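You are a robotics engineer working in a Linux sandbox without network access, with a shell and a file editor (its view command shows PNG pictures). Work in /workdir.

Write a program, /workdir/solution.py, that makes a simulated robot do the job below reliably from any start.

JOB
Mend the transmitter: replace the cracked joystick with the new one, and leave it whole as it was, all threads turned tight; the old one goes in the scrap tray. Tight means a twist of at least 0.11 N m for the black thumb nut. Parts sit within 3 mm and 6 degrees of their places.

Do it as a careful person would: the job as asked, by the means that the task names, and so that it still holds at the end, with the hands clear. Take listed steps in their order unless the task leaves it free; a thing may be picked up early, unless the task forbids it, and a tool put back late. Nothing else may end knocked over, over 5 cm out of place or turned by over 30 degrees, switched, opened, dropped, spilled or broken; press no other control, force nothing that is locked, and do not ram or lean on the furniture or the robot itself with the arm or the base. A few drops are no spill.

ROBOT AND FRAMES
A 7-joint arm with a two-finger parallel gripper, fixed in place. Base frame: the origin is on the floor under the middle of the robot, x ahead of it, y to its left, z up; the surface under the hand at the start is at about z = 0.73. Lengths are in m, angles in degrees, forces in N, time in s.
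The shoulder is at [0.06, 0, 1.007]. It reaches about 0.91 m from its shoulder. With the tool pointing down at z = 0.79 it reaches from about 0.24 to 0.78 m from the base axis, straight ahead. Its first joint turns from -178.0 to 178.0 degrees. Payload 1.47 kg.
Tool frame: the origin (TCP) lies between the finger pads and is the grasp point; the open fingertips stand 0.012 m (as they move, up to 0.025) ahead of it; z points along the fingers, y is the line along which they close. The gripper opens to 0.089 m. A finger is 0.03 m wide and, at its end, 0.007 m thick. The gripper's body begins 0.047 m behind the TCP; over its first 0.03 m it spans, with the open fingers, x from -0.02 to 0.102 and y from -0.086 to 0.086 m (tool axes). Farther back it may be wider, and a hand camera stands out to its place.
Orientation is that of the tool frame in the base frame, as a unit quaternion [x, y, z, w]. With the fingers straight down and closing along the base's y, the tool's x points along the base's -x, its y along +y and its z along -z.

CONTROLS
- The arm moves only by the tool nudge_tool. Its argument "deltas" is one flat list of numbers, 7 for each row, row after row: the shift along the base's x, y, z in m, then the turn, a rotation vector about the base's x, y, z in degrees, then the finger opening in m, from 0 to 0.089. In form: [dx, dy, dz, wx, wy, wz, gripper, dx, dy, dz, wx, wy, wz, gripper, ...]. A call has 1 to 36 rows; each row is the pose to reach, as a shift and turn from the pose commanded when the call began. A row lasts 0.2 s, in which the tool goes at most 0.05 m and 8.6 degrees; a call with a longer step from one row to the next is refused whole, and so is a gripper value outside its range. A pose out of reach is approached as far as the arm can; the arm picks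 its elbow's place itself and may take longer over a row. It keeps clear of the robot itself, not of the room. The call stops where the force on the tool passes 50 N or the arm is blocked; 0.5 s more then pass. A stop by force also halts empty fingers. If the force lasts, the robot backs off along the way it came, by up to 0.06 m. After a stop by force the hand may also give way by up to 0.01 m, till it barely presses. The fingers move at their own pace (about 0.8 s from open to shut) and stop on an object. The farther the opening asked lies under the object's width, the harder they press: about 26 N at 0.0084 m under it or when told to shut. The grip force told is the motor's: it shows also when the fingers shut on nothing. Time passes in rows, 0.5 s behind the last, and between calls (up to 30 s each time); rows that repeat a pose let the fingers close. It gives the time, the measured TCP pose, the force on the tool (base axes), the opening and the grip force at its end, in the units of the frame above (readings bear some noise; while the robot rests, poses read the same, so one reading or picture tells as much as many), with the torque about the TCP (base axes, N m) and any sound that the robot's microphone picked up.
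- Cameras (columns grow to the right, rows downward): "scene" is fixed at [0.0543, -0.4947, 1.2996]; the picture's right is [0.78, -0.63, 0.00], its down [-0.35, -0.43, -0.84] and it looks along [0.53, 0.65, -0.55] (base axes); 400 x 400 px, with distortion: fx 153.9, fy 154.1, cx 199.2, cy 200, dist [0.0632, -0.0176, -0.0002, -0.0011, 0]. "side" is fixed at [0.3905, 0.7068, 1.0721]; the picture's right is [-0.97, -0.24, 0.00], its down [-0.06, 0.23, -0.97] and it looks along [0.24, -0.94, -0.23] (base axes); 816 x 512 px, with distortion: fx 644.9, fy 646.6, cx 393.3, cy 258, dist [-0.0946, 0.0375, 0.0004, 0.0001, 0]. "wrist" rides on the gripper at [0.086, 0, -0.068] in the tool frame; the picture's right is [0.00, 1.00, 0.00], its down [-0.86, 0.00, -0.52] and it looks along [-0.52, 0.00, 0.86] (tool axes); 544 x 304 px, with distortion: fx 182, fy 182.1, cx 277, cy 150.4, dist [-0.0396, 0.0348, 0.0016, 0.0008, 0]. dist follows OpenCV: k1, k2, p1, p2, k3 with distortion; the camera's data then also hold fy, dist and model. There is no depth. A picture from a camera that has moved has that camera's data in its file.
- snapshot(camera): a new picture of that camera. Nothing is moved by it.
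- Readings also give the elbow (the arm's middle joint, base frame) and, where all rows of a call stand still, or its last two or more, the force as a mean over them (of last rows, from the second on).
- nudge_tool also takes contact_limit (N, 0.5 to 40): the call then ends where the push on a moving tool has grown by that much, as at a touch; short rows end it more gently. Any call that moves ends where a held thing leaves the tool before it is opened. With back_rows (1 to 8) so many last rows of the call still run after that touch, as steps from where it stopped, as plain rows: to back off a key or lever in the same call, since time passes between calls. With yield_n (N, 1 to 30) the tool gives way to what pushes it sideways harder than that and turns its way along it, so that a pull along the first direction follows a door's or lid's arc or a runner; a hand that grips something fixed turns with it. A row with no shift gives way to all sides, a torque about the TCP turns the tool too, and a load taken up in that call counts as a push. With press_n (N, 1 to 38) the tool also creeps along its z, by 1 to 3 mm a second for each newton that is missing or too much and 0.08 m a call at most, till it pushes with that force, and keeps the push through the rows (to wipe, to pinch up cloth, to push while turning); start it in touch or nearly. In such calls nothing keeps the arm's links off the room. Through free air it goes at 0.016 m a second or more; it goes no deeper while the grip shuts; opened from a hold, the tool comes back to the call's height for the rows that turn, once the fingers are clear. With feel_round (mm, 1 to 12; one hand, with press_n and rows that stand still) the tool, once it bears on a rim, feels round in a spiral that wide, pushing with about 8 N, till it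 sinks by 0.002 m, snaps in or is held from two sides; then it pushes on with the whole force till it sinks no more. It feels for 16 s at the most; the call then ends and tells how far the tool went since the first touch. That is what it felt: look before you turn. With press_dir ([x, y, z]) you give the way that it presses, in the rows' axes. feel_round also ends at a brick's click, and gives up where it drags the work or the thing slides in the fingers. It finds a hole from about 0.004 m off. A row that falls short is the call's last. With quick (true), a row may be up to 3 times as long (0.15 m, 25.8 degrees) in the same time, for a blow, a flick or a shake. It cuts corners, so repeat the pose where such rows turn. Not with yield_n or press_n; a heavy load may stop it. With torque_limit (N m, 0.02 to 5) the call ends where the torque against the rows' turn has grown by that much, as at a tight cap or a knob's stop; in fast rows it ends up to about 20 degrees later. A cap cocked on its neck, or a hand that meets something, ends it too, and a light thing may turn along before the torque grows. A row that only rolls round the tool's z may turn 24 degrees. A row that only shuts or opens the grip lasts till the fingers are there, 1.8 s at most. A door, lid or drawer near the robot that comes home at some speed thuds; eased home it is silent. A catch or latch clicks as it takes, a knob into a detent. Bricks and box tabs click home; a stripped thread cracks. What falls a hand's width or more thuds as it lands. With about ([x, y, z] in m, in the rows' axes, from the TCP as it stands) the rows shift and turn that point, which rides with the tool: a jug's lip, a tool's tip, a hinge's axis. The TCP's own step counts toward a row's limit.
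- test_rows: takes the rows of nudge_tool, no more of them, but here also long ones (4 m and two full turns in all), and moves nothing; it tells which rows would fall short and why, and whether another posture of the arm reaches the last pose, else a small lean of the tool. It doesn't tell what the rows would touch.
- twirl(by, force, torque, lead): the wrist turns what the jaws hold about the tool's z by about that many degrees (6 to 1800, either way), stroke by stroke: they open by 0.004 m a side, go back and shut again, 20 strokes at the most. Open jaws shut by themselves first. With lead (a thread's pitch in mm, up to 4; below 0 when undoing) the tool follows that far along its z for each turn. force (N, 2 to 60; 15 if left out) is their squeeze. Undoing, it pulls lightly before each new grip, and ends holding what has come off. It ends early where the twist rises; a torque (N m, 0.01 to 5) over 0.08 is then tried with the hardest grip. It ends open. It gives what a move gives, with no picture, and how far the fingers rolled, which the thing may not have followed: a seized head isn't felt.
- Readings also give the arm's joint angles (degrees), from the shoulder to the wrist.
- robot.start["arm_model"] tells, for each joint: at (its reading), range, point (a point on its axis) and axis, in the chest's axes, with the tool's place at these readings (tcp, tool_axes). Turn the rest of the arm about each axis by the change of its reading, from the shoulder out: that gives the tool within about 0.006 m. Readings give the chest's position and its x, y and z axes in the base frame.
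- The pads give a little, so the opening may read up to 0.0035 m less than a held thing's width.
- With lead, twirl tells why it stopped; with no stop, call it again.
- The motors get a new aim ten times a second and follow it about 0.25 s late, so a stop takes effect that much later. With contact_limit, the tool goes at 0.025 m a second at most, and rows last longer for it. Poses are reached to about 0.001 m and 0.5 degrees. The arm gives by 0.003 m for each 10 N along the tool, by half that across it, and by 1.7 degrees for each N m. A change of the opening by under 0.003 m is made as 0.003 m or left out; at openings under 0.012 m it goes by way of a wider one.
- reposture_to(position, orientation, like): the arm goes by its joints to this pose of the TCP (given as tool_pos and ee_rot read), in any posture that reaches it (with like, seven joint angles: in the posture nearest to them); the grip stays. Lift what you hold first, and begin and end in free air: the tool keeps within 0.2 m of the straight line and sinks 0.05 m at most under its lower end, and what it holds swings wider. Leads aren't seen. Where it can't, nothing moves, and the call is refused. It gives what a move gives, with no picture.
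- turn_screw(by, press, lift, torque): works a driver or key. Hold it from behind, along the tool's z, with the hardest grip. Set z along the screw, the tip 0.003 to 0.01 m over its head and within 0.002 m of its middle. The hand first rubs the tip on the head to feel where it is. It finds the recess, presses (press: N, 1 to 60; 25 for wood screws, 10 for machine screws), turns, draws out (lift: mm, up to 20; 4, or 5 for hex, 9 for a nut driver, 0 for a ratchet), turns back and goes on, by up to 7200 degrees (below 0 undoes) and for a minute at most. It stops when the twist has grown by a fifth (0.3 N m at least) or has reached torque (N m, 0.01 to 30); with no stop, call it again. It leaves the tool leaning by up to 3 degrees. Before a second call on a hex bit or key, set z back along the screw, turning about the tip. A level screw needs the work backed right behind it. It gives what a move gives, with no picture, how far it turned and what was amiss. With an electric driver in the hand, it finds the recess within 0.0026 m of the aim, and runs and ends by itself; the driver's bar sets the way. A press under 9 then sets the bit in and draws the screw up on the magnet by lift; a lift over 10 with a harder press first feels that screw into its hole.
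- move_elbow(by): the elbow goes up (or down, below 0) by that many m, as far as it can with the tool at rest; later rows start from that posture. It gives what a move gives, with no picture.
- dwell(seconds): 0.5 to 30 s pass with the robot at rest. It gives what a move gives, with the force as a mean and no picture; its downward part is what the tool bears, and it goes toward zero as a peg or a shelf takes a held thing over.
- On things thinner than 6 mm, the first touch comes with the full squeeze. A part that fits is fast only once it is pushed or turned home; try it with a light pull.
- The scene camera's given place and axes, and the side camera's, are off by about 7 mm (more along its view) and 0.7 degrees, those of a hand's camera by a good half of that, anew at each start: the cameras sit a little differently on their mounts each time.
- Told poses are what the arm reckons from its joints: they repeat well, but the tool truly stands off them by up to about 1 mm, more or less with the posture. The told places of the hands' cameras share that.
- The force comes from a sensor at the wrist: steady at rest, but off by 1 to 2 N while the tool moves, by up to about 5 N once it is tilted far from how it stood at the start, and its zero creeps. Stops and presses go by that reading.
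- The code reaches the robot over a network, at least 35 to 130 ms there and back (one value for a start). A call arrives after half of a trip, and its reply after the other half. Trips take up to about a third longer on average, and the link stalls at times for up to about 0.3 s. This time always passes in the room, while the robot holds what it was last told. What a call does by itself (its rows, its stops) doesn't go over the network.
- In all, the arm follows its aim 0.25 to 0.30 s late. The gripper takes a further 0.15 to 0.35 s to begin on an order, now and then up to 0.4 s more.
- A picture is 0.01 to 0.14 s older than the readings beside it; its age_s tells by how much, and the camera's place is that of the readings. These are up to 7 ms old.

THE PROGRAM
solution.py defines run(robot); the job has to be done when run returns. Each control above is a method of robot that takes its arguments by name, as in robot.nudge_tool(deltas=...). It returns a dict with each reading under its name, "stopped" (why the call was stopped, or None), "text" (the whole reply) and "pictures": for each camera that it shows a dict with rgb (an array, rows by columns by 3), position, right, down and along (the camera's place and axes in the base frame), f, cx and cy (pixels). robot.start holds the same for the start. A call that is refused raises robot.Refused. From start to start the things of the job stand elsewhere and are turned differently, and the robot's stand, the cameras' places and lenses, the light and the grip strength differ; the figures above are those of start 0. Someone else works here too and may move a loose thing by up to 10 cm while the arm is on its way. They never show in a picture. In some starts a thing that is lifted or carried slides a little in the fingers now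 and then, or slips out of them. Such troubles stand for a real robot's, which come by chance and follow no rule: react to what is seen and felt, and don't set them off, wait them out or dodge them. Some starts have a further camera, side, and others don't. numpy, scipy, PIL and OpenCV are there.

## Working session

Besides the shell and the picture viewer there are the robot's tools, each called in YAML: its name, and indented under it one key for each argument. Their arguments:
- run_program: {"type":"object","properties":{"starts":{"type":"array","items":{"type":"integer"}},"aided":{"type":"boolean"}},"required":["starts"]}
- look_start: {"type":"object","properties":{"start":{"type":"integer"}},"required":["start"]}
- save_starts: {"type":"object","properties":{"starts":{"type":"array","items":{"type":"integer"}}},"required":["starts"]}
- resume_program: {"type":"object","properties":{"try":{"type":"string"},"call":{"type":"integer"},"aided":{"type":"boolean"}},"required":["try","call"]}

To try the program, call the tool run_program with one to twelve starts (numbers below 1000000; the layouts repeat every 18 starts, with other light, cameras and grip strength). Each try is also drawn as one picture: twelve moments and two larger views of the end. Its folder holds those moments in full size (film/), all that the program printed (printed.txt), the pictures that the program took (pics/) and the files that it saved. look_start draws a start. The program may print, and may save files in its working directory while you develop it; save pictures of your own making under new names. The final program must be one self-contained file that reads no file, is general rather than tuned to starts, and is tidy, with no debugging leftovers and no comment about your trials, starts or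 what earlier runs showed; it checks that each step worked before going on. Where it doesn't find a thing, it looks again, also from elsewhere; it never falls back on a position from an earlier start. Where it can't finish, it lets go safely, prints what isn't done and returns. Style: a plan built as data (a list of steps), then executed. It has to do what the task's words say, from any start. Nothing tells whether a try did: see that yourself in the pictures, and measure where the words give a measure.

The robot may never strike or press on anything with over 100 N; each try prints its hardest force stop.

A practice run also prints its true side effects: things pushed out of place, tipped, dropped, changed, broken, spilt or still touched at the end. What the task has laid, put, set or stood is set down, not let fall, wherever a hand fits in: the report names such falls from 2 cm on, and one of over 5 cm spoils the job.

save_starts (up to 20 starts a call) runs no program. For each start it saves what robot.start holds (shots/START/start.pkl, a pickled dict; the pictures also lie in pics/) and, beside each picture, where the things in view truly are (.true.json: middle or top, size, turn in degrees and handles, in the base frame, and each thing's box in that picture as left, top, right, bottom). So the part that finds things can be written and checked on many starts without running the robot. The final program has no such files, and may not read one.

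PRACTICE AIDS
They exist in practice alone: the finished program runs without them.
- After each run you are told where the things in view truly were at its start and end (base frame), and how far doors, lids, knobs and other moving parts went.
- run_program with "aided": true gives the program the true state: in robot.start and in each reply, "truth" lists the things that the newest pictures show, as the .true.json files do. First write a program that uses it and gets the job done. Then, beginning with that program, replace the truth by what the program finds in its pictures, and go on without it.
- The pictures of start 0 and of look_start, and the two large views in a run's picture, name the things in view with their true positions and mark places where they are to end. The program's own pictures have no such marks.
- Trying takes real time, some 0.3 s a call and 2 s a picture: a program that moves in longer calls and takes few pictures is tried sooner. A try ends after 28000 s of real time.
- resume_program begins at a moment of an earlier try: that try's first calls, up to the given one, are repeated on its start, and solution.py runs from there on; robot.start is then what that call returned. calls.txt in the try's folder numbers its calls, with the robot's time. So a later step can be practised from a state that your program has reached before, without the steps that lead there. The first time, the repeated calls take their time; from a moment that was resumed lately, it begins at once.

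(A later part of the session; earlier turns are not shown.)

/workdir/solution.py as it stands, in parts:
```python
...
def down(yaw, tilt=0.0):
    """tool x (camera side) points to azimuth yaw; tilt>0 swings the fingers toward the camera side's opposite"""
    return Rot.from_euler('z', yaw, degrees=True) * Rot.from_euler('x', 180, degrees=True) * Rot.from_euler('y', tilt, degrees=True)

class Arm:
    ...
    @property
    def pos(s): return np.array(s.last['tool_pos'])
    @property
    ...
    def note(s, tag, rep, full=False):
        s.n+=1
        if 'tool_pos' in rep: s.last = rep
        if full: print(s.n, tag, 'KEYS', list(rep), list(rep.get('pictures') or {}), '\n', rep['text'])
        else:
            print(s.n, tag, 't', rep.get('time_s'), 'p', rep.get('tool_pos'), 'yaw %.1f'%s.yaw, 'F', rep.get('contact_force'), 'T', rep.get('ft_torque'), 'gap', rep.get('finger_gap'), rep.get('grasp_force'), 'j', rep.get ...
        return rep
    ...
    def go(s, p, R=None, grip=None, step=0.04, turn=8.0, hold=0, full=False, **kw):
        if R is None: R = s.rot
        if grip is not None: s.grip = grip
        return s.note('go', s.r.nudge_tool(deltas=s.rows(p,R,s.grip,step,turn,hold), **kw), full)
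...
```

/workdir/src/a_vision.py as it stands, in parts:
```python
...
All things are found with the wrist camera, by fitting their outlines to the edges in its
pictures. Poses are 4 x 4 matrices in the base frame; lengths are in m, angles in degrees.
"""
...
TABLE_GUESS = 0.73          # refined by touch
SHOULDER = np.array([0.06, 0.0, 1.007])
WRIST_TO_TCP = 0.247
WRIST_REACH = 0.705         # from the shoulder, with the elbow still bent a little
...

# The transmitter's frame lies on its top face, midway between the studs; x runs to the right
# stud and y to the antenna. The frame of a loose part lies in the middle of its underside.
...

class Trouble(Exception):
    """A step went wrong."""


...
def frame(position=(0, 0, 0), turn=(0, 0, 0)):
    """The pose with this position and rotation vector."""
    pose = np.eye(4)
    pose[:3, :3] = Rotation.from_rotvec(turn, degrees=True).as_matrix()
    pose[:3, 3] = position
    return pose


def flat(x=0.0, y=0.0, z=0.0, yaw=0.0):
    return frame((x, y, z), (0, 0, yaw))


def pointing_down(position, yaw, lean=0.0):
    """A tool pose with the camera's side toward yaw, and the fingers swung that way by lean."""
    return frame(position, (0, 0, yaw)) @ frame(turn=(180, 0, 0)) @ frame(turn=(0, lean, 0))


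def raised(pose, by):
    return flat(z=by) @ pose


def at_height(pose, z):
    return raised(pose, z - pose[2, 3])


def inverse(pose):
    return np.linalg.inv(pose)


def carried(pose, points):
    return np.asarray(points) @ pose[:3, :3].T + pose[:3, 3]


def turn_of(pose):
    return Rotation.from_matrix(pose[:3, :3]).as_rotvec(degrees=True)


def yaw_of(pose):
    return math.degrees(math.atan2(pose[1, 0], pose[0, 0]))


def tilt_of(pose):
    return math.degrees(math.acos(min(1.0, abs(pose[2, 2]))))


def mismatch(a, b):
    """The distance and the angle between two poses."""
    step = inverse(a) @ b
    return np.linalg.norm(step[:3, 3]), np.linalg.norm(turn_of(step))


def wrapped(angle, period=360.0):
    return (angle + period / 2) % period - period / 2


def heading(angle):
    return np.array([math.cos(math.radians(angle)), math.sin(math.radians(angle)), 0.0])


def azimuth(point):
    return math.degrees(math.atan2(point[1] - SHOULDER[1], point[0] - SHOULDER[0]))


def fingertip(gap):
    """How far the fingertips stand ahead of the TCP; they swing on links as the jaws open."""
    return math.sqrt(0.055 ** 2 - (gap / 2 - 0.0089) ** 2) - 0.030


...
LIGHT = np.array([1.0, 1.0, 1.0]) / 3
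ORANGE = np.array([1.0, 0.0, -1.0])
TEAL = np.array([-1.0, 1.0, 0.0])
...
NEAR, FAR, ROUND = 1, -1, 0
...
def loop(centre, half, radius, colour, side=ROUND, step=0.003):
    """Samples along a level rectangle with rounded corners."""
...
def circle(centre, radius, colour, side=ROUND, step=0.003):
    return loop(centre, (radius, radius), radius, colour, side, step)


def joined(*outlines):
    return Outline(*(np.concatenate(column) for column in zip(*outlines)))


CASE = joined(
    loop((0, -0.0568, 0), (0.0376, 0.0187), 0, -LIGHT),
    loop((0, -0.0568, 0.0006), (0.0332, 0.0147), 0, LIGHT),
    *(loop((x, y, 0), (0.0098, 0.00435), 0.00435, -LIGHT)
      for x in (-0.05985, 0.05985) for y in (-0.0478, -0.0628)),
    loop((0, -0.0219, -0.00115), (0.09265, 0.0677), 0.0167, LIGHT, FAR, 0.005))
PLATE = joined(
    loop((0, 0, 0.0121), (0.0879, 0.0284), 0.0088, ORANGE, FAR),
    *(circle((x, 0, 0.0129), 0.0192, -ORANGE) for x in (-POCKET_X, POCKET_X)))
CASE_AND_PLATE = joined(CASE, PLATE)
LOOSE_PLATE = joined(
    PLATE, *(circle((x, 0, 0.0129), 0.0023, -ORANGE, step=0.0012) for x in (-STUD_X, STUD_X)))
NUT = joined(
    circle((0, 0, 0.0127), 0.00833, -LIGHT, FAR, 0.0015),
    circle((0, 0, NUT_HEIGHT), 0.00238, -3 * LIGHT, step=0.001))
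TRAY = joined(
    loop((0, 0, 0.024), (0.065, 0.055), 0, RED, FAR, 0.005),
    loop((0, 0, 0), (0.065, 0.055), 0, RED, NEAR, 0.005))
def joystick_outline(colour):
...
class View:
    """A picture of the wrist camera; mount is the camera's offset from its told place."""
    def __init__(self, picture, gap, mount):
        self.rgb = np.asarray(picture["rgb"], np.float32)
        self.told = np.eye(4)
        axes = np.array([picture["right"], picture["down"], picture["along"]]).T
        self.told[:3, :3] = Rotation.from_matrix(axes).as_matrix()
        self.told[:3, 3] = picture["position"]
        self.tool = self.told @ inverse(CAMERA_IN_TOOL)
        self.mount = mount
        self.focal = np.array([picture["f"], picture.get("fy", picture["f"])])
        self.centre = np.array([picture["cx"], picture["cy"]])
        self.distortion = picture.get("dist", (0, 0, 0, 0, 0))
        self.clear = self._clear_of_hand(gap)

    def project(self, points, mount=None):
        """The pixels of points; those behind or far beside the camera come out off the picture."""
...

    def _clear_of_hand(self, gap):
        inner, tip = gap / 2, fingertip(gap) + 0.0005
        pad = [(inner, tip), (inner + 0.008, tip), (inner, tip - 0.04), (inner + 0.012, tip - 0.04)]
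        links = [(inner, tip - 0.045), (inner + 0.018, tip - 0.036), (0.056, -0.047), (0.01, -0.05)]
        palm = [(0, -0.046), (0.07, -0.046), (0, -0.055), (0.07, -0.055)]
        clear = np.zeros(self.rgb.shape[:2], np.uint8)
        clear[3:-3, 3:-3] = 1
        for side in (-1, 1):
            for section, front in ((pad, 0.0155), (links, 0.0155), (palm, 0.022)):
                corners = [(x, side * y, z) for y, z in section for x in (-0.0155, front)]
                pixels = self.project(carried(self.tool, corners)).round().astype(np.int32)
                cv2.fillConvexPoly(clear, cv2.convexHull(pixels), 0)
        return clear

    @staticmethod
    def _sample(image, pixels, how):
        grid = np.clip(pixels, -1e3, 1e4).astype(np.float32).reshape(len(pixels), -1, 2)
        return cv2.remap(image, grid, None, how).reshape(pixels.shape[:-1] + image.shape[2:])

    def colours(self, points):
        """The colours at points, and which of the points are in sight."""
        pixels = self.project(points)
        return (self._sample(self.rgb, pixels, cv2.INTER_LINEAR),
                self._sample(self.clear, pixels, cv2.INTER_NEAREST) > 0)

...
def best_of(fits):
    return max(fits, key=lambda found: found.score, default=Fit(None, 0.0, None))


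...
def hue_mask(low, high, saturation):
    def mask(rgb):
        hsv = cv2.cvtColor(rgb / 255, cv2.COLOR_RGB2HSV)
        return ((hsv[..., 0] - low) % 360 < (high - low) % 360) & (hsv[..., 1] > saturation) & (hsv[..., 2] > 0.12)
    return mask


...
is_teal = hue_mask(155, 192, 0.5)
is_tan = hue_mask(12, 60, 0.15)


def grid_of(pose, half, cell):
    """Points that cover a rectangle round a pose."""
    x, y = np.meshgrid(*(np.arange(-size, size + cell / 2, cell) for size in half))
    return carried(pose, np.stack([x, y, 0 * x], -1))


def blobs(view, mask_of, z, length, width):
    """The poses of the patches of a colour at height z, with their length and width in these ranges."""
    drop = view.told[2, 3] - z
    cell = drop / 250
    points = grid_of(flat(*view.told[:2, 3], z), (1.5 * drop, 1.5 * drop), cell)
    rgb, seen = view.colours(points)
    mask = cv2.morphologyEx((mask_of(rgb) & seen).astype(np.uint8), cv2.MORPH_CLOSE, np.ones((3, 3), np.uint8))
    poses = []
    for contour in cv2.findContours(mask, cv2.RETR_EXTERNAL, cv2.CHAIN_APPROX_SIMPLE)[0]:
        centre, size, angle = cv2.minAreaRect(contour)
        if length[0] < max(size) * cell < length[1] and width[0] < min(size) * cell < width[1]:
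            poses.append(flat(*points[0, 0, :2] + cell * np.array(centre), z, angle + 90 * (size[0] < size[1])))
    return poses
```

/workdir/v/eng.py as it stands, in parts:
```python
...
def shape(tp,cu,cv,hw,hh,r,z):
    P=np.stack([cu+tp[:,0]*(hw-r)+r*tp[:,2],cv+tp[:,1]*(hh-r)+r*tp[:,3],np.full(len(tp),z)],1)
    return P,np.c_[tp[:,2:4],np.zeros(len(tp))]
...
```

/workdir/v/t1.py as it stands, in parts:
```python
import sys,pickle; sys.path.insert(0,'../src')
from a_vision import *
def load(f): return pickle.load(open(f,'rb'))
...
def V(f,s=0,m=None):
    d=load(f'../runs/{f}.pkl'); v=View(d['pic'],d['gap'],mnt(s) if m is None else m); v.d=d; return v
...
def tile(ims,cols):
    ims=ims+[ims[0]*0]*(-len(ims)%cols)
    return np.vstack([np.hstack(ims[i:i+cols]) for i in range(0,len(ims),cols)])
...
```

```bash
cd /workdir && python - <<'E'
s=open('src/a_vision.py').read()
a=s.index("# The transmitter's frame lies"); b=s.index('class Trouble')
s=s[:a]+'''# The transmitter's frame lies on its top face, midway between the studs; x runs to the antenna
# and y to the left stud. The frame of a loose part lies in the middle of its underside, and the
# jaws take the part along its y.
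CASE_HEIGHT = 0.040
STUD_Y, STUD_HEIGHT = 0.075, 0.024
POCKET_Y, POCKET_DEPTH = 0.038, 0.016
PLATE_THICKNESS = 0.013
NUT_HEIGHT = 0.013
THREAD_PITCH = 0.8          # mm
LEFT, RIGHT = 1, -1


'''+s[b:]
a=s.index('CASE = joined('); b=s.index('NUT = joined(')
s=s[:a]+'''CASE = joined(
    loop((-0.0568, 0, 0), (0.0187, 0.0376), 0, -LIGHT),
    loop((-0.0568, 0, 0.0006), (0.0147, 0.0332), 0, LIGHT),
    *(loop((x, y, 0), (0.00435, 0.0098), 0.00435, -LIGHT)
      for x in (-0.0478, -0.0628) for y in (-0.05985, 0.05985)),
    loop((-0.0219, 0, -0.00115), (0.0677, 0.09265), 0.0167, LIGHT, FAR, 0.005))
PLATE_FACE = joined(
    loop((0, 0, 0.0121), (0.0284, 0.0879), 0.0088, ORANGE, FAR),
    *(circle((0, y, 0.0129), 0.0192, -ORANGE) for y in (-POCKET_Y, POCKET_Y)))
CASE_AND_PLATE = joined(CASE, PLATE_FACE)
PLATE = joined(
    PLATE_FACE, *(circle((0, y, 0.0129), 0.0023, -ORANGE, step=0.0012) for y in (-STUD_Y, STUD_Y)))
'''+s[b:]
s=s.replace("(0.065, 0.055)","(0.055, 0.065)")
s=s.replace('''    """The poses of the patches of a colour at height z, with their length and width in these ranges."""''','''    """The patches of a colour at height z whose length and width lie in these ranges.

    Each is given as a pose with y along its length.
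    """''')
s=s.replace("angle + 90 * (size[0] < size[1])","angle + 90 * (size[0] > size[1])")
s=s.replace('''is_tan = hue_mask(12, 60, 0.15)
''','''is_tan = hue_mask(12, 60, 0.15)


def is_dark(rgb):
    """Small patches that are much darker than what lies round them."""
    grey = cv2.blur(rgb.mean(-1), (3, 3))
    return grey < 0.62 * cv2.morphologyEx(grey, cv2.MORPH_CLOSE, np.ones((45, 45), np.uint8))
''')
s=s.replace('''    @staticmethod
    def _sample''','''    def hide(self, corners):
        """Leaves out of account what lies behind the body with these corners."""
        cv2.fillConvexPoly(self.clear, cv2.convexHull(self.project(corners).round().astype(np.int32)), 0)

    @staticmethod
    def _sample''')
a=s.index("        self.clear = self._clear_of_hand(gap)")
s=s.replace("        self.clear = self._clear_of_hand(gap)\n","""        self.clear = np.zeros(self.rgb.shape[:2], np.uint8)
        self.clear[3:-3, 3:-3] = 1
        self._hide_hand(gap)
""")
a=s.index("    def _clear_of_hand"); b=s.index("    def hide(")
s=s[:a]+'''    def _hide_hand(self, gap):
        inner, tip = gap / 2, fingertip(gap) + 0.0005
        pad = [(inner, tip), (inner + 0.008, tip), (inner, tip - 0.04), (inner + 0.012, tip - 0.04)]
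        links = [(inner, tip - 0.045), (inner + 0.018, tip - 0.036), (0.056, -0.047), (0.01, -0.05)]
        palm = [(0, -0.046), (0.07, -0.046), (0, -0.055), (0.07, -0.055)]
        for side in (-1, 1):
            for section, front in ((pad, 0.0155), (links, 0.0155), (palm, 0.022)):
                self.hide(carried(self.tool, [(x, side * y, z) for y, z in section for x in (-0.0155, front)]))

'''+s[b:]
open('src/a_vision.py','w').write(s)
E
cat > src/b_arm.py <<'E'


# ---------------------------------------------------------------- the table

class Block(namedtuple("Block", "pose half height")):
    """A box that stands on its pose."""

    def distance(self, points):
        """How far points lie beside the box, seen from above."""
        local = carried(inverse(self.pose), points)[..., :2]
        return np.linalg.norm(np.maximum(np.abs(local) - self.half, 0), axis=-1)

    def corners(self):
        return carried(self.pose, [(x * self.half[0], y * self.half[1], z)
                                   for x in (-1, 1) for y in (-1, 1) for z in (0, self.height)])

    def top(self):
        return grid_of(raised(self.pose, self.height), self.half, 0.004).reshape(-1, 3)


def table_colour(rgb, reference):
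    """Where the colours are the table's, in light or in soft shade."""
    total = rgb.sum(-1, keepdims=True) + 1e-6
    alike = np.linalg.norm(rgb / total - reference / reference.sum(), axis=-1) < 0.045
    return alike & (np.abs(total[..., 0] / reference.sum() - 0.95) < 0.45)


class TableMap:
    """Where the table is bare, as seen from above."""

    CELL = 0.005

    def __init__(self, views, z):
        self.points = grid_of(flat(0.4, 0, z), (0.7, 1.0), self.CELL)
        self.radius = np.linalg.norm(self.points[..., :2] - SHOULDER[:2], axis=-1)
        self.bare = np.zeros(self.radius.shape, bool)
        for view in views:
            rgb, seen = view.colours(self.points)
            self.colour = np.median(rgb[seen & (np.abs(self.radius - 0.52) < 0.15)], 0)
            self.bare |= seen & table_colour(cv2.blur(rgb, (2, 2)), self.colour)

    def mark(self, block, bare, margin=0.0):
        self.bare[block.distance(self.points) <= margin] = bare

    def _depth(self, mask):
        return cv2.distanceTransform(mask.astype(np.uint8), cv2.DIST_L2, 5) * self.CELL

    def room(self, points, blocks):
        """The free radius round points."""
        cells = np.round((points[..., :2] - self.points[0, 0, :2]) / self.CELL).astype(int)
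        room = self._depth(self.bare)[np.clip(cells[..., 1], 0, self.bare.shape[0] - 1),
                                      np.clip(cells[..., 0], 0, self.bare.shape[1] - 1)]
        return np.min([room] + [block.distance(points) for block in blocks], 0)

    def strangers(self):
        """Points on top of the unknown things, each taken to rise steeply from its rim."""
        rise = np.minimum(1.5 * self._depth(~self.bare), 0.3)
        return (self.points + rise[..., None] * (0, 0, 1))[~self.bare]


def hand_clearance(tool, gap, obstacles):
    """The least distance from the hand, and the space behind it, to the points in obstacles."""
    local = carried(inverse(tool), obstacles[np.linalg.norm(obstacles[:, :2] - tool[:2, 3], axis=1) < 0.2])
    local[:, 1] = np.abs(local[:, 1])
    boxes = (((-0.016, gap / 2, -1), (0.016, gap / 2 + 0.009, fingertip(gap))),
             ((-0.018, gap / 2, -1), (0.018, gap / 2 + 0.024, -0.008)),
             ((-0.04, 0, -1), (0.11, 0.086, -0.047)))
    return min(np.linalg.norm(local - np.clip(local, low, high), axis=1).min(initial=1.0) for low, high in boxes)


def lean_to_reach(position, yaw):
    """The least lean with which the tool gets to a position, or None."""
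    for lean in range(0, 52, 2):
        wrist = carried(pointing_down(position, yaw, lean), (0, 0, -WRIST_TO_TCP))
        if np.linalg.norm(wrist - SHOULDER) <= WRIST_REACH:
            return lean
    return None


# ---------------------------------------------------------------- the arm

class Arm:
    """Moves the tool, and notices when a held thing is lost."""

    ROWS_A_CALL = 36
    WIDE_OPEN = 0.089

    def __init__(self, robot):
        self.robot = robot
        self.opening = self.WIDE_OPEN
        self.held_width = None
        self._read(robot.start)

    def _read(self, reply):
        self.reply, self.gap = reply, reply["finger_gap"]
        self.pose = frame(reply["tool_pos"], Rotation.from_quat(reply["ee_rot"]).as_rotvec(degrees=True))
        if self.held_width and not self.grips(self.held_width):
            self.held_width = None
            raise Trouble("the part slipped out of the fingers")
        return reply

    def grips(self, width):
        return abs(self.gap - width) < 0.0045

    def picture(self, mount):
        view = View(self.robot.snapshot(camera="wrist")["pictures"]["wrist"], self.gap, mount)
        self.pose = view.tool
        return view

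    def _follow(self, poses, **options):
        rows = [[*(pose[:3, 3] - self.pose[:3, 3]), *turn_of(pose @ inverse(self.pose)), self.opening]
                for pose in poses]
        return self._read(self.robot.nudge_tool(deltas=[float(x) for row in rows for x in row], **options))

    def _path(self, goal, step):
        """Even steps to a goal; the tool rolls the way that keeps the last joint off its limits."""
        start = self.pose
        roll = azimuth(start[:3, 3]) - self.reply["joint angles"][6]
        first = roll + wrapped(yaw_of(start) - roll)
        last = azimuth(goal[:3, 3]) + wrapped(yaw_of(goal) - azimuth(goal[:3, 3]))
        upright = flat(yaw=-first) @ frame(turn=turn_of(start))
        swing = turn_of(inverse(upright) @ flat(yaw=-last) @ goal)
        shift = goal[:3, 3] - start[:3, 3]
        count = max(1, math.ceil(np.linalg.norm(shift) / step),
                    math.ceil((abs(last - first) + np.linalg.norm(swing)) / 8))
        return [flat(*start[:3, 3] + part * shift, first + part * (last - first)) @ upright @ frame(turn=part * swing)
                for part in np.arange(1, count + 1) / count]

    def move(self, goal, step=0.035):
        """Moves through free air."""
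        path = self._path(goal, step) + [goal]
        for start in range(0, len(path), 20):
            reply = self._follow(path[start:start + 20])
            if reply["stopped"]:
                raise Trouble("the arm stopped: " + reply["stopped"])
        if mismatch(self.pose, goal)[0] > 0.006:
            raise Trouble("the arm fell short of its goal")

    def feel_to(self, goal, step=0.004, force=4.0):
        """Moves slowly and stops at a touch; tells whether there was one."""
        path = self._path(goal, step)
        for start in range(0, len(path), self.ROWS_A_CALL):
            if self._follow(path[start:start + self.ROWS_A_CALL], contact_limit=force)["stopped"]:
                return True
        return False

    def jaws(self, opening):
        """Opens or shuts the jaws, with the tool at rest."""
        self.opening, self.held_width = opening, None
        self._follow([self.pose] * 3)

    def grip(self, width):
        self.jaws(0.0)
        if not self.grips(width):
            raise Trouble(f"the jaws shut to {self.gap:.4f} m, not on the part")
        self.held_width = width

    def twirl(self, **options):
        self.held_width = None
        reply = self._read(self.robot.twirl(**options))
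        self.opening = self.gap
        return reply

    def twist(self):
        """The torque on the tool about the vertical, as a mean of a few readings."""
        return float(np.mean([self._read(self.robot.dwell(seconds=0.5))["ft_torque"][2] for _ in range(3)]))

    def unfold_to(self, goal):
        """Goes to a pose high over the table, in the posture with the elbow upright."""
        self._read(self.robot.reposture_to(
            position=[float(x) for x in goal[:3, 3]],
            orientation=[float(x) for x in Rotation.from_matrix(goal[:3, :3]).as_quat()],
            like=[azimuth(goal[:3, 3]), 0, 0, 110, 0, 50, 0]))
E
cat > src/c_job.py <<'E'


# ---------------------------------------------------------------- the parts

Kind = namedtuple("Kind", [
    "outline", "half", "height",    # its look and the box round it
    "width", "grip", "ledge",       # width in the jaws; TCP over its underside; top of what the fingers stay over
    "symmetry",                     # the least turn about z that leaves it the same
    "colour", "colour_z", "length", "breadth",      # its patch of colour, as seen from above
    "room", "hover"])               # free table round it when put aside; lift that clears its seat

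NUT_KIND = Kind(NUT, (0.009, 0.009), NUT_HEIGHT, 0.0172, 0.0275, 0.0, 30,
                is_dark, 0.008, (0.013, 0.036), (0.010, 0.028), 0.045, 0.017)
PLATE_KIND = Kind(PLATE, (0.0285, 0.088), 0.031, 0.0087, 0.0405, PLATE_THICKNESS, 180,
                  is_orange, 0.012, (0.14, 0.22), (0.04, 0.085), 0.05, 0.029)
NEW_KIND = Kind(joystick_outline(TEAL), (0.023, 0.023), 0.056, 0.046, 0.041, 0.0, 90,
                is_teal, 0.029, (0.025, 0.085), (0.02, 0.055), 0.07, 0.022)
OLD_KIND = NEW_KIND._replace(outline=joystick_outline(2 * LIGHT), colour=is_tan, colour_z=0.024,
                             length=(0.035, 0.095), breadth=(0.035, 0.075))


class Part:
    def __init__(self, name, kind, seat, parking, seated=True):
        self.name, self.kind = name, kind
        self.seat = seat            # its place, in the transmitter's frame
        self.parking = parking      # where it is best put aside, in the same frame
        self.seated = seated
        self.pose = None            # where it was last seen or held
        self.in_hand = None         # its pose in the tool's frame

    def block(self):
        return Block(self.pose, self.kind.half, self.kind.height)

    def hand_on(self, pose, lean=0.0):
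        """The tool pose that grips the part when it stands at a pose."""
        kind = self.kind
        if not lean:
            return pose @ pointing_down((0, 0, kind.grip), 0)
        tips = kind.ledge + 0.003 + 0.015 * math.sin(math.radians(lean))
        return pose @ pointing_down((0, 0, tips), 0, lean) @ flat(z=-fingertip(kind.width))


# ---------------------------------------------------------------- the job

class Job:
    TRAVEL = 0.135          # TCP over the table: whatever hangs in the jaws clears the sticks
    SEEN = 0.6              # the least score of a fit that is believed
    TIGHT = 0.11            # N m

    def __init__(self, robot):
        self.arm = Arm(robot)
        self.mount = np.eye(4)
        self.table = TABLE_GUESS
        self.case = self.tray = self.map = None
        self.overviews = []
        self.taken = None
        self.parts = {
            "left nut": Part("left nut", NUT_KIND, flat(0, STUD_Y, PLATE_THICKNESS), (-0.15, 0.06)),
            "right nut": Part("right nut", NUT_KIND, flat(0, -STUD_Y, PLATE_THICKNESS), (-0.15, -0.06)),
            "plate": Part("plate", PLATE_KIND, flat(), (-0.23, 0)),
            "old joystick": Part("old joystick", OLD_KIND, None, (-0.15, -0.16)),
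            "new joystick": Part("new joystick", NEW_KIND, None, (-0.1, 0.19), seated=False)}

    # ------------------------------------------------------------ moving

    @property
    def held(self):
        return self.taken if self.arm.held_width else None

    def rise(self):
        if self.arm.pose[2, 3] < self.table + self.TRAVEL - 0.003:
            self.arm.move(at_height(self.arm.pose, self.table + self.TRAVEL), 0.02)

    def travel(self, goal):
        """Goes up, across, and stops over a goal."""
        self.rise()
        self.arm.move(at_height(goal, max(goal[2, 3], self.table + self.TRAVEL)))

    def descend(self, goal):
        """Goes down where nothing should be in the way."""
        if self.arm.feel_to(goal) and self.arm.feel_to(goal):
            raise Trouble("the hand met something on its way down")

    def lower(self, goal):
        """Lowers the held part till it rests; tells how far over the goal that is."""
        for _ in range(3):
            touched = self.arm.feel_to(raised(goal, -0.004), 0.001, 3.0)
            left = self.arm.pose[2, 3] - goal[2, 3]
            if not touched or left < 0.0015:
                break
        return left

    def let_go(self):
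        part = self.held
        part.pose = self.arm.pose @ part.in_hand
        self.arm.jaws(part.kind.width + 0.012)

    # ------------------------------------------------------------ looking

    def look(self):
        return self.arm.picture(self.mount)

    def overlook(self, angle):
        return pointing_down((*(SHOULDER + 0.56 * heading(angle))[:2], self.table + 0.32), angle, 20)

    def case_blocks(self):
        """The transmitter as boxes: body with cradle and antenna, then what stands on it."""
        base = raised(self.case, -CASE_HEIGHT)
        return [Block(base @ flat(-0.022), (0.074, 0.104), CASE_HEIGHT),
                Block(base @ flat(0.06), (0.02, 0.006), CASE_HEIGHT),
                Block(self.case, (0.029, 0.088), 0.013),
                Block(self.case, (0.006, 0.085), 0.04)]

    def blocks(self, but=None):
        """Everything known that stands on the table."""
        blocks = self.case_blocks() + [part.block() for part in self.parts.values()
                                       if part.pose is not None and not part.seated and part is not but]
        return blocks + ([Block(self.tray, (0.055, 0.065), 0.024)] if self.tray is not None else [])

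    def track(self, view):
        """Follows the transmitter, which has some play in its cradle."""
        if self.held:
            view.hide(Block(view.tool @ self.held.in_hand, self.held.kind.half, self.held.kind.height).corners())
        level = flat(*self.case[:2, 3], self.table + CASE_HEIGHT, yaw_of(self.case))
        found = fit([view], CASE_AND_PLATE if self.parts["plate"].seated else CASE, level,
                    (0.001, 0.001, 0.0004, 0.1, 0.1, 0.7))
        if found.score > self.SEEN:
            self.case = flat(*found.pose[:3, 3], yaw_of(found.pose))
        return found.score > self.SEEN

    def surfaces(self):
        """The boxes on whose tops a loose part may lie, highest first; the table is the last."""
        tops = [Block(self.case @ flat(-0.022, 0, -0.01), (0.068, 0.093), 0.01)]
        plate = self.parts["plate"]
        if plate.seated:
            tops.insert(0, Block(self.case, plate.kind.half, PLATE_THICKNESS))
        if self.tray is not None:
            tops.append(Block(self.tray, (0.055, 0.065), 0.003))
        return tops + [Block(flat(z=self.table), (2.0, 2.0), 0.0)]

    def support(self, point):
        return next(top.pose[2, 3] + top.height for top in self.surfaces() if top.distance(point) == 0)

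    def spot(self, part, view):
        """Seeks a loose part in a picture, and tells whether it is there."""
        kind = part.kind
        others = [other.pose for other in self.parts.values()
                  if other is not part and other.kind is kind and not other.seated]
        if kind is NEW_KIND:
            others.append(self.case @ flat(0, -self.parts["old joystick"].seat[1, 3]))
        turns = {30: (0,), 90: (0, 30, 60), 180: (0,)}[kind.symmetry]
        slack = (0.004, 0.004, 0.0003, 0.1, 0.1, 0.01 if kind is NUT_KIND else 12)

        def best(guesses):
            fits = [fit([view], kind.outline, guess, slack) for guess in guesses]
            return best_of(found for found in fits if found.score > self.SEEN and all(
                np.linalg.norm(found.pose[:2, 3] - other[:2, 3]) > 1.5 * kind.half[0] for other in others))

        found = best([] if part.pose is None else
                     [flat(*part.pose[:2, 3], self.support(part.pose[:3, 3]), yaw_of(part.pose))])
        if found.score < 0.8:
            guesses = [at_height(patch, z) @ flat(yaw=turn)
                       for z in {top.pose[2, 3] + top.height for top in self.surfaces()}
                       for patch in blobs(view, kind.colour, z + kind.colour_z, kind.length, kind.breadth)
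                       if self.support(patch[:3, 3]) == z for turn in turns]
            found = best_of([found, best(guesses)])
        if found.pose is not None:
            part.pose = flat(*found.pose[:3, 3], yaw_of(found.pose))
        return found.pose is not None

    def spot_tray(self, view):
        guesses = [at_height(patch, self.table) @ flat(yaw=turn) for turn in (0, 90)
                   for patch in blobs(view, is_red, self.table + 0.015, (0.10, 0.19), (0.07, 0.16))]
        found = best_of(fit([view], TRAY, guess, (0.008, 0.008, 0.001, 0.1, 0.1, 6), (9, 6, 4, 3, 2))
                        for guess in guesses + ([] if self.tray is None else [self.tray]))
        if found.score > self.SEEN:
            self.tray = flat(*found.pose[:2, 3], self.table, yaw_of(found.pose))
        return found.score > self.SEEN

    def search(self, name, spot, last):
        """Looks for a thing from high over its last place, and then from elsewhere."""
        around = azimuth((self.case if last is None else last)[:3, 3])
        for turn in (0, 25, -25, 55, -55):
            self.travel(self.overlook(around + turn))
            if spot(self.look()):
                return
        raise Trouble(f"the {name} is nowhere to be seen")

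    def locate(self, part):
        """Finds a loose part from where the hand is, or else from above."""
        if not self.spot(part, self.look()):
            self.search(part.name, lambda view: self.spot(part, view), part.pose)

    def check_grip(self, view):
        """Measures how the held part sits in the fingers."""
        part = self.held
        slack = (0.004, 0.0005, 0.004, 1, 8, 0.01 if part.kind is NUT_KIND else 2)
        guess = view.tool @ part.in_hand
        found = fit([view], part.kind.outline, guess, slack)
        if found.score < 0.8:
            found = best_of([found] + [fit([view], part.kind.outline, guess @ frame((x, 0, 0), (0, turn, 0)), slack)
                                       for x in (-0.008, -0.004, 0.004, 0.008) for turn in (-10, 0, 10)])
        if found.score < 0.5:
            raise Trouble(f"the {part.name} is not seen in the fingers as it should be")
        part.pose, part.in_hand = found.pose, inverse(view.tool) @ found.pose

    # ------------------------------------------------------------ taking and setting down

    def obstacles(self, but):
        return np.vstack([self.map.strangers()] + [block.top() for block in self.blocks(but)])

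    def best_grasp(self, part, pose):
        """How to take a part that stands at a pose: the turn of its frame, the lean, and the clearance."""
        kind, obstacles, options = part.kind, self.obstacles(part), []
        for turn in range(0, 360, kind.symmetry):
            turned = pose @ flat(yaw=turn)
            roll = abs(wrapped(yaw_of(turned) - azimuth(pose[:3, 3])))
            lean = lean_to_reach((*pose[:2, 3], self.table + self.TRAVEL), yaw_of(turned))
            if roll < 150 and lean is not None:
                clearance = hand_clearance(part.hand_on(turned, lean), kind.width + 0.014, obstacles)
                options.append((min(clearance, 0.012) - 3e-5 * roll - 1e-4 * lean, turn, lean, clearance))
        if not options:
            raise Trouble(f"the {part.name} is out of reach")
        return max(options)[1:]

    def take_loose(self, part):
        """Takes a part from where it lies; it is looked at again at each stage of the way down."""
        kind = part.kind
        self.rise()
        self.arm.opening = kind.width + 0.014
        for _ in range(6):
            turn, lean, _ = self.best_grasp(part, part.pose)
            part.pose = part.pose @ flat(yaw=turn)
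            self.travel(part.hand_on(part.pose, lean))
            for height in (kind.height - kind.grip + 0.035 + 0.0003 * lean, 0.0):
                before = part.pose
                self.locate(part)
                shift, angle = mismatch(before, part.pose)
                if shift > 0.008 or angle > 12 or self.arm.pose[2, 3] > self.table + 0.2:
                    break
                if not height:
                    self.arm.move(raised(part.hand_on(part.pose, lean), self.arm.pose[2, 3]
                                         - part.hand_on(part.pose, lean)[2, 3]))
                self.descend(raised(part.hand_on(part.pose, lean), height))
            else:
                before = part.pose
                if self.spot(part, self.look()) and mismatch(before, part.pose)[0] < 0.004:
                    return self.close_on(part)
            self.rise()
        raise Trouble(f"the {part.name} could not be taken")

    def close_on(self, part):
        self.arm.grip(part.kind.width)
        self.taken, part.seated = part, False
        part.in_hand = inverse(self.arm.pose) @ part.pose
        part.in_hand[1, 3] = 0.0
        self.check_grip(self.look())

    def seat_pose(self, part, turn=0.0):
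        return self.case @ part.seat @ flat(yaw=turn)

    def hover_over_seat(self, part, turn=0.0):
        """Brings the open hand down round a part that sits on the transmitter."""
        self.rise()
        self.arm.opening = part.kind.width + 0.012
        self.travel(part.hand_on(self.seat_pose(part, turn)))
        if not self.track(self.look()):
            raise Trouble("the transmitter is not seen where it was")
        part.pose = self.seat_pose(part, turn)
        goal = part.hand_on(part.pose)
        self.arm.move(at_height(goal, self.table + 0.118))
        self.descend(goal)
        self.arm.move(goal)

    def take(self, part):
        if self.held is part:
            return
        if not part.seated:
            self.take_loose(part)
        elif part.kind is NUT_KIND:
            self.unscrew(part)
        else:
            self.hover_over_seat(part)
            self.close_on(part)
            if self.arm.feel_to(raised(self.arm.pose, part.kind.hover), 0.002, 12.0):
                self.arm.feel_to(part.hand_on(self.seat_pose(part)), 0.001)
                self.let_go()
                part.seated = True
                raise Trouble(f"the {part.name} sticks")

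    def free_place(self, part):
        """A pose on the bare table where a part can be put and taken again."""
        kind = part.kind
        points = self.map.points[(self.map.radius > 0.32) & (self.map.radius < 0.62)]
        length = (kind.half[1] - kind.half[0]) * self.case[:3, 1]
        room = np.min([self.map.room(points + k * length, self.blocks(part)) for k in (-1, -0.5, 0, 0.5, 1)], 0)
        points = points[room > kind.room]
        wish = carried(self.case, (*part.parking, 0))
        for point in points[np.argsort(np.linalg.norm(points - wish, axis=1))][:400:4]:
            pose = flat(*point[:2], self.table, yaw_of(self.case))
            if hand_clearance(part.hand_on(pose), kind.width + 0.014, self.obstacles(part)) > 0.008:
                return pose
        raise Trouble(f"there is no room for the {part.name}")

    def is_bare(self, view, block):
        rgb, seen = view.colours(grid_of(block.pose, np.add(block.half, 0.015), 0.003))
        if seen.sum() < 20:
            return True
        return table_colour(rgb[seen], np.median(rgb[seen], 0)).mean() > 0.95

    def set_down(self, pose):
        """Sets the held part down at a pose under the hand, and lets go."""
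        part = self.held
        goal = pose @ inverse(part.in_hand)
        if tilt_of(goal) > 3 and lean_to_reach(goal[:3, 3], yaw_of(goal)) is None:
            raise Trouble("the place is out of reach")
        self.descend(raised(goal, 0.012))
        if self.lower(goal) > 0.008:
            raise Trouble(f"the {part.name} came to rest on something")
        self.let_go()

    def park(self):
        """Puts the held part on the table."""
        part = self.held
        for _ in range(4):
            pose = self.free_place(part)
            self.travel(pose @ inverse(part.in_hand))
            view = self.look()
            try:
                self.check_grip(view)
            except Trouble as trouble:
                print(trouble)
            view.hide(Block(view.tool @ part.in_hand, np.add(part.kind.half, 0.004), part.kind.height).corners())
            place = Block(pose, part.kind.half, 0.0)
            if self.is_bare(view, place):
                break
            self.map.mark(place, False)
        self.set_down(pose)
        self.rise()
        self.locate(part)

    # ------------------------------------------------------------ fitting

    def insert(self, part, turn=0.0, rest=0.0):
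        """Lowers the held part into its seat, where it should come to rest that much over it."""
        kind = part.kind
        first = part.in_hand
        self.travel(part.hand_on(self.seat_pose(part, turn)))
        for stage in range(4):
            view = self.look()
            self.check_grip(view)
            self.track(view)
            if kind is NUT_KIND:
                shift, angle = mismatch(first, part.in_hand)
                if shift > 0.002 or angle > 6:
                    raise Trouble(f"the {part.name} slid in the fingers")
            goal = self.seat_pose(part, turn) @ inverse(part.in_hand)
            shift, angle = mismatch(goal, part.hand_on(self.seat_pose(part, turn)))
            if shift > 0.007 or angle > 6:
                raise Trouble(f"the {part.name} slid in the fingers")
            if kind is NUT_KIND:
                goal = self.nut_goal(part, turn, view)
            shift, angle = mismatch(self.arm.pose, raised(goal, kind.hover))
            if shift < 0.0004 and angle < 0.4:
                break
            if stage:
                self.arm.move(raised(goal, kind.hover))
            else:
                self.arm.move(at_height(goal, self.arm.pose[2, 3]))
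                self.descend(raised(goal, kind.hover))
        if abs(self.lower(raised(goal, rest))) > 0.0028:
            raise Trouble(f"the {part.name} did not go into its seat")

    def nut_goal(self, part, turn, view):
        """The tool pose that seats the held nut; the picture tells its place across the jaws best."""
        upright = view.tool @ inverse(part.hand_on(np.eye(4)))
        found = fit([view], NUT, upright, (0.003, 0.0005, 1e-5, 0.01, 0.01, 0.01))
        return self.seat_pose(part, turn) @ inverse(found.pose) @ view.tool

    def turn_for(self, nut, way):
        """The hand's turn at a stud that leaves the wrist room for strokes this way round."""
        return wrapped(azimuth(self.seat_pose(nut)[:3, 3]) - 25 * way - yaw_of(self.case))

    def recentre(self, nut, turn):
        """Puts the open jaws back on the stud's axis."""
        goal = nut.hand_on(self.seat_pose(nut, turn))
        self.arm.move(at_height(goal, np.clip(self.arm.pose[2, 3], goal[2, 3], goal[2, 3] + 0.005)))

    def unscrew(self, nut):
        turn = self.turn_for(nut, 1)
        self.hover_over_seat(nut, turn)
        for force in (30, 30, 30, 60, 60):
            self.arm.twirl(by=-900, force=force, lead=-THREAD_PITCH)
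            if self.arm.grips(nut.kind.width):
                self.arm.grip(nut.kind.width)
                self.taken, nut.seated = nut, False
                nut.in_hand = inverse(nut.hand_on(np.eye(4)))
                if not self.arm.feel_to(raised(self.arm.pose, 0.012), 0.001, 6.0):
                    return
                self.let_go()
                nut.seated = True
            self.recentre(nut, turn)
        raise Trouble(f"the {nut.name} does not come off")

    def height_of_nut(self, nut):
        """How far a nut on its stud stands over its seat, as seen from the hand."""
        view = self.look()
        self.track(view)
        rim = circle((0, 0, 0.0127), 0.00833, -LIGHT, FAR, 0.001)
        found = best_of(fit([view], rim, raised(self.seat_pose(nut), z), (0.0002, 0.0002, 0.003, 0.01, 0.01, 0.01))
                        for z in (0.0, 0.003, 0.006))
        if found.score < 0.5:
            raise Trouble(f"the {nut.name} is not seen on its stud")
        return found.pose[2, 3] - self.seat_pose(nut)[2, 3]

    # ------------------------------------------------------------ the steps

    def find_transmitter(self):
        self.arm.jaws(Arm.WIDE_OPEN)
        first = azimuth(self.arm.pose[:3, 3])
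        self.arm.unfold_to(self.overlook(first))
        for turn in (0, 35, -35, 70, -70):
            self.arm.move(self.overlook(first + turn))
            found = self.spot_transmitter(self.look())
            if found.score > 0.75:
                self.case = found.pose
                return
        raise Trouble("the transmitter is nowhere to be seen")

    def spot_transmitter(self, view):
        top = self.table + CASE_HEIGHT
        found = best_of(
            fit([view], CASE_AND_PLATE, at_height(patch, top) @ flat(yaw=turn), (0.005, 0.005, 0.004, 0.3, 0.3, 3))
            for patch in blobs(view, is_orange, top + PLATE_THICKNESS, PLATE_KIND.length, PLATE_KIND.breadth)
            for turn in (0, 180))
        return found._replace(pose=flat(*found.pose[:2, 3], top, yaw_of(found.pose))) if found.score else found

    def survey(self):
        self.overviews = []
        for turn in (-24, 0, 24):
            self.arm.move(self.overlook(azimuth(self.case[:3, 3]) + turn))
            self.overviews.append(self.look())
        self.map = TableMap(self.overviews, self.table)

    def feel_table(self):
        goal = self.free_place(self.parts["left nut"]) @ pointing_down((0, 0, 0), 0)
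        self.arm.opening = 0.02
        self.travel(goal)
        self.arm.move(raised(goal, 0.09))
        for step in (0.002, 0.0005):
            if not self.arm.feel_to(goal, step, 3.0):
                raise Trouble("the table was not felt")
            level = self.arm.pose[2, 3] - fingertip(self.arm.gap)
            self.arm.move(raised(self.arm.pose, 0.003))
        if abs(level - TABLE_GUESS) > 0.015:
            raise Trouble("what was felt is not the table")
        self.table = level
        self.case = at_height(self.case, level + CASE_HEIGHT)

    def calibrate(self):
        self.rise()
        self.arm.opening = Arm.WIDE_OPEN
        views = []
        for x, y, yaw in ((-0.04, 0.08, 0), (-0.02, -0.02, 90), (0, 0, 135),
                          (-0.04, -0.08, 0), (-0.02, 0.02, -90), (0, 0, -135)):
            self.travel(self.case @ pointing_down((x, y, self.TRAVEL - CASE_HEIGHT), yaw))
            views.append(self.look())
        found = fit(views, CASE_AND_PLATE, self.case, (0.01, 0.01, 1e-5, 0.05, 0.05, 3),
                    (14, 12, 9, 6, 4, 3, 2, 2), (0.005,) * 3 + (0.3,) * 3)
        if found.score < 0.8:
            raise Trouble("the pictures of the transmitter do not agree")
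        self.case, self.mount = flat(*found.pose[:3, 3], yaw_of(found.pose)), found.mount
        for view in views + self.overviews:
            view.mount = self.mount
        self.pick_cracked(views)

    def pick_cracked(self, views):
        """The cracked joystick is the one whose ring lacks the colour of a sound one."""
        def soundness(side):
            ring = carried(self.case, circle((0, side * POCKET_Y, 0.0128), 0.016, TEAL).points)[None]
            return np.mean([is_teal(view.colours(ring)[0]).mean() for view in views])

        side = min((LEFT, RIGHT), key=soundness)
        for name in ("old joystick", "new joystick"):
            self.parts[name].seat = flat(0, side * POCKET_Y, -POCKET_DEPTH, 90 * side)

    def find_spares(self):
        new = self.parts["new joystick"]
        if not any(self.spot(new, view) for view in reversed(self.overviews)):
            self.search(new.name, lambda view: self.spot(new, view), None)
        if not any(self.spot_tray(view) for view in self.overviews):
            self.search("tray", self.spot_tray, None)
        self.map = TableMap(self.overviews, self.table)
        for block in self.blocks():
            self.map.mark(block, True, 0.025)

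    def put_aside(self, name):
        part = self.parts[name]
        if not part.seated:
            self.locate(part)
            if self.case_blocks()[0].distance(part.pose[:3, 3]) > 0.02:
                return
        self.take(part)
        self.park()

    def scrap(self, name):
        part = self.parts[name]
        self.take(part)
        for _ in range(4):
            pose, lean = self.place_in_tray()
            self.travel(part.hand_on(pose) @ frame(turn=(0, lean, 0)))
            view, before = self.look(), self.tray
            self.check_grip(view)
            view.hide(part.block().corners())
            if not self.spot_tray(view):
                self.search("tray", self.spot_tray, self.tray)
            elif mismatch(before, self.tray)[0] < 0.01:
                break
        else:
            raise Trouble("the tray is not where it was seen")
        pose, lean = self.place_in_tray()
        tipped = raised(pose, 0.023 * math.sin(math.radians(lean))) @ frame(turn=(0, -lean, 0))
        self.set_down(tipped)
        self.rise()
        self.locate(part)
        if Block(self.tray, (0.035, 0.045), 0).distance(part.pose[:3, 3]) > 0:
            raise Trouble(f"the {name} is not in the tray")

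    def place_in_tray(self):
        """A pose on the tray's floor, square with its walls, and the lean that it takes to reach it."""
        outward = azimuth(self.tray[:3, 3])
        pose = flat(*self.tray[:2, 3], self.table + 0.003, outward + wrapped(yaw_of(self.tray) - outward, 90))
        pose = pose @ flat(-np.clip(np.linalg.norm(pose[:2, 3] - SHOULDER[:2]) - 0.66, 0, 0.02))
        lean = lean_to_reach((*pose[:2, 3], self.table + self.TRAVEL), yaw_of(pose))
        if lean is None:
            raise Trouble("the tray is out of reach")
        return pose, lean

    def fit_part(self, name):
        part = self.parts[name]
        self.take(part)
        if tilt_of(self.arm.pose) > 1.5:
            self.park()
            self.take(part)
        self.insert(part)
        self.let_go()
        self.rise()
        view = self.look()
        self.track(view)
        found = fit([view], part.kind.outline, self.seat_pose(part), (0.002, 0.002, 0.002, 2, 2, 3))
        shift, angle = mismatch(found.pose, self.seat_pose(part))
        if found.score < self.SEEN or shift > 0.002 or angle > 3:
            raise Trouble(f"the {name} does not sit in its place")
        part.seated = True

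    def screw_on(self, name):
        nut = self.parts[name]
        turn = self.turn_for(nut, -1)
        if nut.seated:
            self.hover_over_seat(nut, turn)
        else:
            self.take(nut)
            self.insert(nut, turn, rest=0.005)
            nut.seated = True
        for _ in range(5):
            reply = self.arm.twirl(by=900, force=15, lead=THREAD_PITCH, torque=0.15)
            self.recentre(nut, turn)
            if "twist" in (reply["stopped"] or ""):
                break
        self.rise()
        if self.height_of_nut(nut) > 0.002:
            raise Trouble(f"the {name} has not run down")

    def tighten(self, name):
        nut = self.parts[name]
        self.hover_over_seat(nut, self.turn_for(nut, -1))
        self.arm.twirl(by=150, force=30, torque=0.19)
        self.recentre(nut, self.turn_for(nut, -1))
        zero = self.arm.twist()
        self.arm.jaws(0.0)
        twist = 0.0
        for _ in range(12):
            self.arm.move(self.arm.pose @ flat(yaw=3))
            twist = max(twist, self.arm.twist() - zero)
            if twist > 1.3 * self.TIGHT:
                break
        self.arm.jaws(nut.kind.width + 0.012)
        self.rise()
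        print(f"the {name} holds against {twist:.2f} N m")
        if twist < 1.1 * self.TIGHT:
            raise Trouble(f"the {name} is not tight")

    def withdraw(self):
        self.rise()
        self.arm.opening = Arm.WIDE_OPEN
        self.arm.move(self.overlook(azimuth(self.case[:3, 3])))

    def recover(self):
        """Leaves the hand empty and high, with whatever it held set down on the table."""
        if self.held:
            self.park()
        self.arm.jaws(min(max(self.arm.opening, self.arm.gap + 0.008), Arm.WIDE_OPEN))
        self.rise()


PLAN = [
    ("find the transmitter", Job.find_transmitter),
    ("map the table", Job.survey),
    ("feel the table's height", Job.feel_table),
    ("calibrate the camera and tell the cracked joystick", Job.calibrate),
    ("find the new joystick and the tray", Job.find_spares),
    ("take the left nut off", Job.put_aside, "left nut"),
    ("take the right nut off", Job.put_aside, "right nut"),
    ("take the face plate off", Job.put_aside, "plate"),
    ("put the cracked joystick in the tray", Job.scrap, "old joystick"),
    ("fit the new joystick", Job.fit_part, "new joystick"),
    ("put the face plate back", Job.fit_part, "plate"),
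    ("screw the left nut on", Job.screw_on, "left nut"),
    ("screw the right nut on", Job.screw_on, "right nut"),
    ("tighten the left nut", Job.tighten, "left nut"),
    ("tighten the right nut", Job.tighten, "right nut"),
    ("take the hand away", Job.withdraw),
]
ATTEMPTS = 5


def attempt(robot, action, *arguments):
    """Runs an action, and tells whether it went through."""
    try:
        action(*arguments)
    except (Trouble, robot.Refused) as trouble:
        print("trouble:", trouble)
        return False
    return True


def run(robot):
    job = Job(robot)
    for index, (title, action, *arguments) in enumerate(PLAN):
        for _ in range(ATTEMPTS):
            if attempt(robot, action, job, *arguments):
                break
            any(attempt(robot, job.recover) for _ in range(3))
        else:
            print("not done:", "; ".join(step[0] for step in PLAN[index:]))
            return
    print("done: the transmitter is mended")
E
cat > dev/hooks.py <<'E'


# ======== dev hooks ========
import json as _json, pickle as _pickle, traceback as _tb, builtins as _b, time as _time
_LOG = open('log.txt', 'w')
_S = {'n': 0, 'pic': 0, 'truth': None, 'job': None}
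def _log(*a):
    _LOG.write(' '.join(str(x) for x in a) + '\n'); _LOG.flush()
def print(*a):
    _b.print(f"[{_S['n']}]", *a); _log('PRINT', *a)
def _six(p): return '(%.1f %.1f %.1f | %.1f %.1f %.1f)' % (*(p[:3, 3] * 1e3), *turn_of(p))
def _p(p): return None if p is None else '(%.1f %.1f %.1f y%.1f t%.1f)' % (*(p[:3, 3] * 1e3), yaw_of(p), tilt_of(p))
class _Spy:
    def __init__(s, r): s._r = r; s.start = r.start; s.Refused = r.Refused
    def __getattr__(s, name):
        f = getattr(s._r, name)
        def call(**kw):
            _S['n'] += 1
            rep = f(**kw)
            if name == 'snapshot':
                _S['pic'] += 1
                t = rep.get('truth') or []
                if isinstance(t, dict): t = t.get('things', [])
                _S['truth'] = t
                j = _S['job']
                _pickle.dump({'pic': rep['pictures']['wrist'], 'gap': j.arm.gap, 'mount': j.mount, 'truth': t, 'case': j.case, 'table': j.table}, open('p%03d.pkl' % _S['n'], 'wb'))
                _log(_S['n'], 'snap', ' '.join('%s%s y%d t%d' % (x['name'].replace('joystick', 'joy').replace('black thumb ', '').replace('orange face ', '').replace('grey transmitter', 'tx').replace(' ', '_'), [round(c * 1e3) for c in x['centre'][:2]] + [round(x['foot_top_z'][0] * 1e3)], x['yaw'], x.get('tilt', 0)) for x in t if 'centre' in x and 'foot_top_z' in x and x['name'] != 'joystick'))
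            elif 'tool_pos' in rep:
                P = frame(rep['tool_pos'], Rotation.from_quat(rep['ee_rot']).as_rotvec(degrees=True))
                _log(_S['n'], name[:5], {k: v for k, v in kw.items() if k not in ('deltas', 'position', 'orientation', 'like')} or '', 't%.0f' % rep['time_s'], _p(P), 'g', rep['finger_gap'], 'F', rep['contact_force'], 'Tz', rep['ft_torque'][2], 'j', [round(x) for x in rep['joint angles']], rep.get('fingers rolled', ''), ('STOP ' + rep['stopped'][:90]) if rep['stopped'] else '', ' '.join(l for l in rep['text'].split('\n') if 'sound' in l or 'heard' in l))
            return rep
        return call
def _wrap(name, after):
    f = getattr(Job, name)
    def g(self, *a, **k):
        r = f(self, *a, **k); _log('   ', name, after(self, r, *a)); return r
    setattr(Job, name, g)
_fit0 = fit
def fit(*a, **k):
    r = _fit0(*a, **k); _S['scores'] = _S.get('scores', []) + [round(float(r.score), 2)]; return r
def _sc():
    s = sorted(_S.get('scores', []), reverse=True); _S['scores'] = []; return s[:4], len(s)
_wrap('track', lambda j, r, *a: (bool(r), _p(j.case), _sc()))
_wrap('spot', lambda j, r, part, v: (part.name, r, _p(part.pose), _sc()))
_wrap('spot_tray', lambda j, r, v: (bool(r), _p(j.tray), _sc()))
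_wrap('check_grip', lambda j, r, v: (j.held.name, _six(inverse(inverse(j.held.hand_on(np.eye(4)))) @ j.held.in_hand), _p(j.held.pose), _sc()))
_wrap('lower', lambda j, r, g: '%.1f' % (r * 1e3))
_wrap('height_of_nut', lambda j, r, n: ('%.1f' % (r * 1e3), _sc()))
_wrap('best_grasp', lambda j, r, *a: r)
_wrap('free_place', lambda j, r, *a: _p(r))
_init0 = Job.__init__
def _init(self, robot):
    _init0(self, robot); _S['job'] = self
Job.__init__ = _init
def _step(title, f):
    def g(job, *a):
        _log('== STEP', title, 'call', _S['n'])
        _pickle.dump({k: v for k, v in job.__dict__.items() if k not in ('arm', 'overviews', 'map', 'parts', 'taken')} | {'parts': {n: {k: v for k, v in p.__dict__.items() if k != 'kind'} for n, p in job.parts.items()}, 'bare': None if job.map is None else np.packbits(job.map.bare)}, open('state%03d.pkl' % _S['n'], 'wb'))
        f(job, *a)
        if f is Job.calibrate or f is Job.feel_table: _log('    table %.4f' % job.table, 'mount', _six(job.mount), _p(job.case), _sc())
    return g
PLAN = [(t, _step(t, f), *a) for t, f, *a in PLAN]
_run0 = run
def run(robot):
    t0 = _time.process_time()
    try: _run0(_Spy(robot))
    except Exception:
        _log(_tb.format_exc()); _b.print(_tb.format_exc()[-900:])
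    _log('cpu', _time.process_time() - t0)
E
cat > build.sh <<'E'
#!/bin/sh
cd /workdir
cat src/a_vision.py src/b_arm.py src/c_job.py > src/prog.py
if [ "$1" = final ]; then cp src/prog.py solution.py; else cat src/prog.py dev/hooks.py > solution.py; fi
python -m pyflakes src/prog.py 2>/dev/null; python -c "import ast;ast.parse(open('solution.py').read())"
E
chmod +x build.sh && ./build.sh && cd v && sed -i 's/from a_vision import/from prog import/' t1.py && cat > t5.py <<'E'
from t1 import *
ims=[]
for s in range(12):
    vs=[V(f'011_start{s}/{n}',s) for n in('s0','s1')]
    m=TableMap(vs,.73); ims.append(np.rot90((m.bare*255).astype(np.uint8).T[::-1,::-1],0))
cv2.imwrite('../a.png',tile([np.pad(i,2,constant_values=128) for i in ims],4))
E
python t5.py
```

```text
(no output)
```

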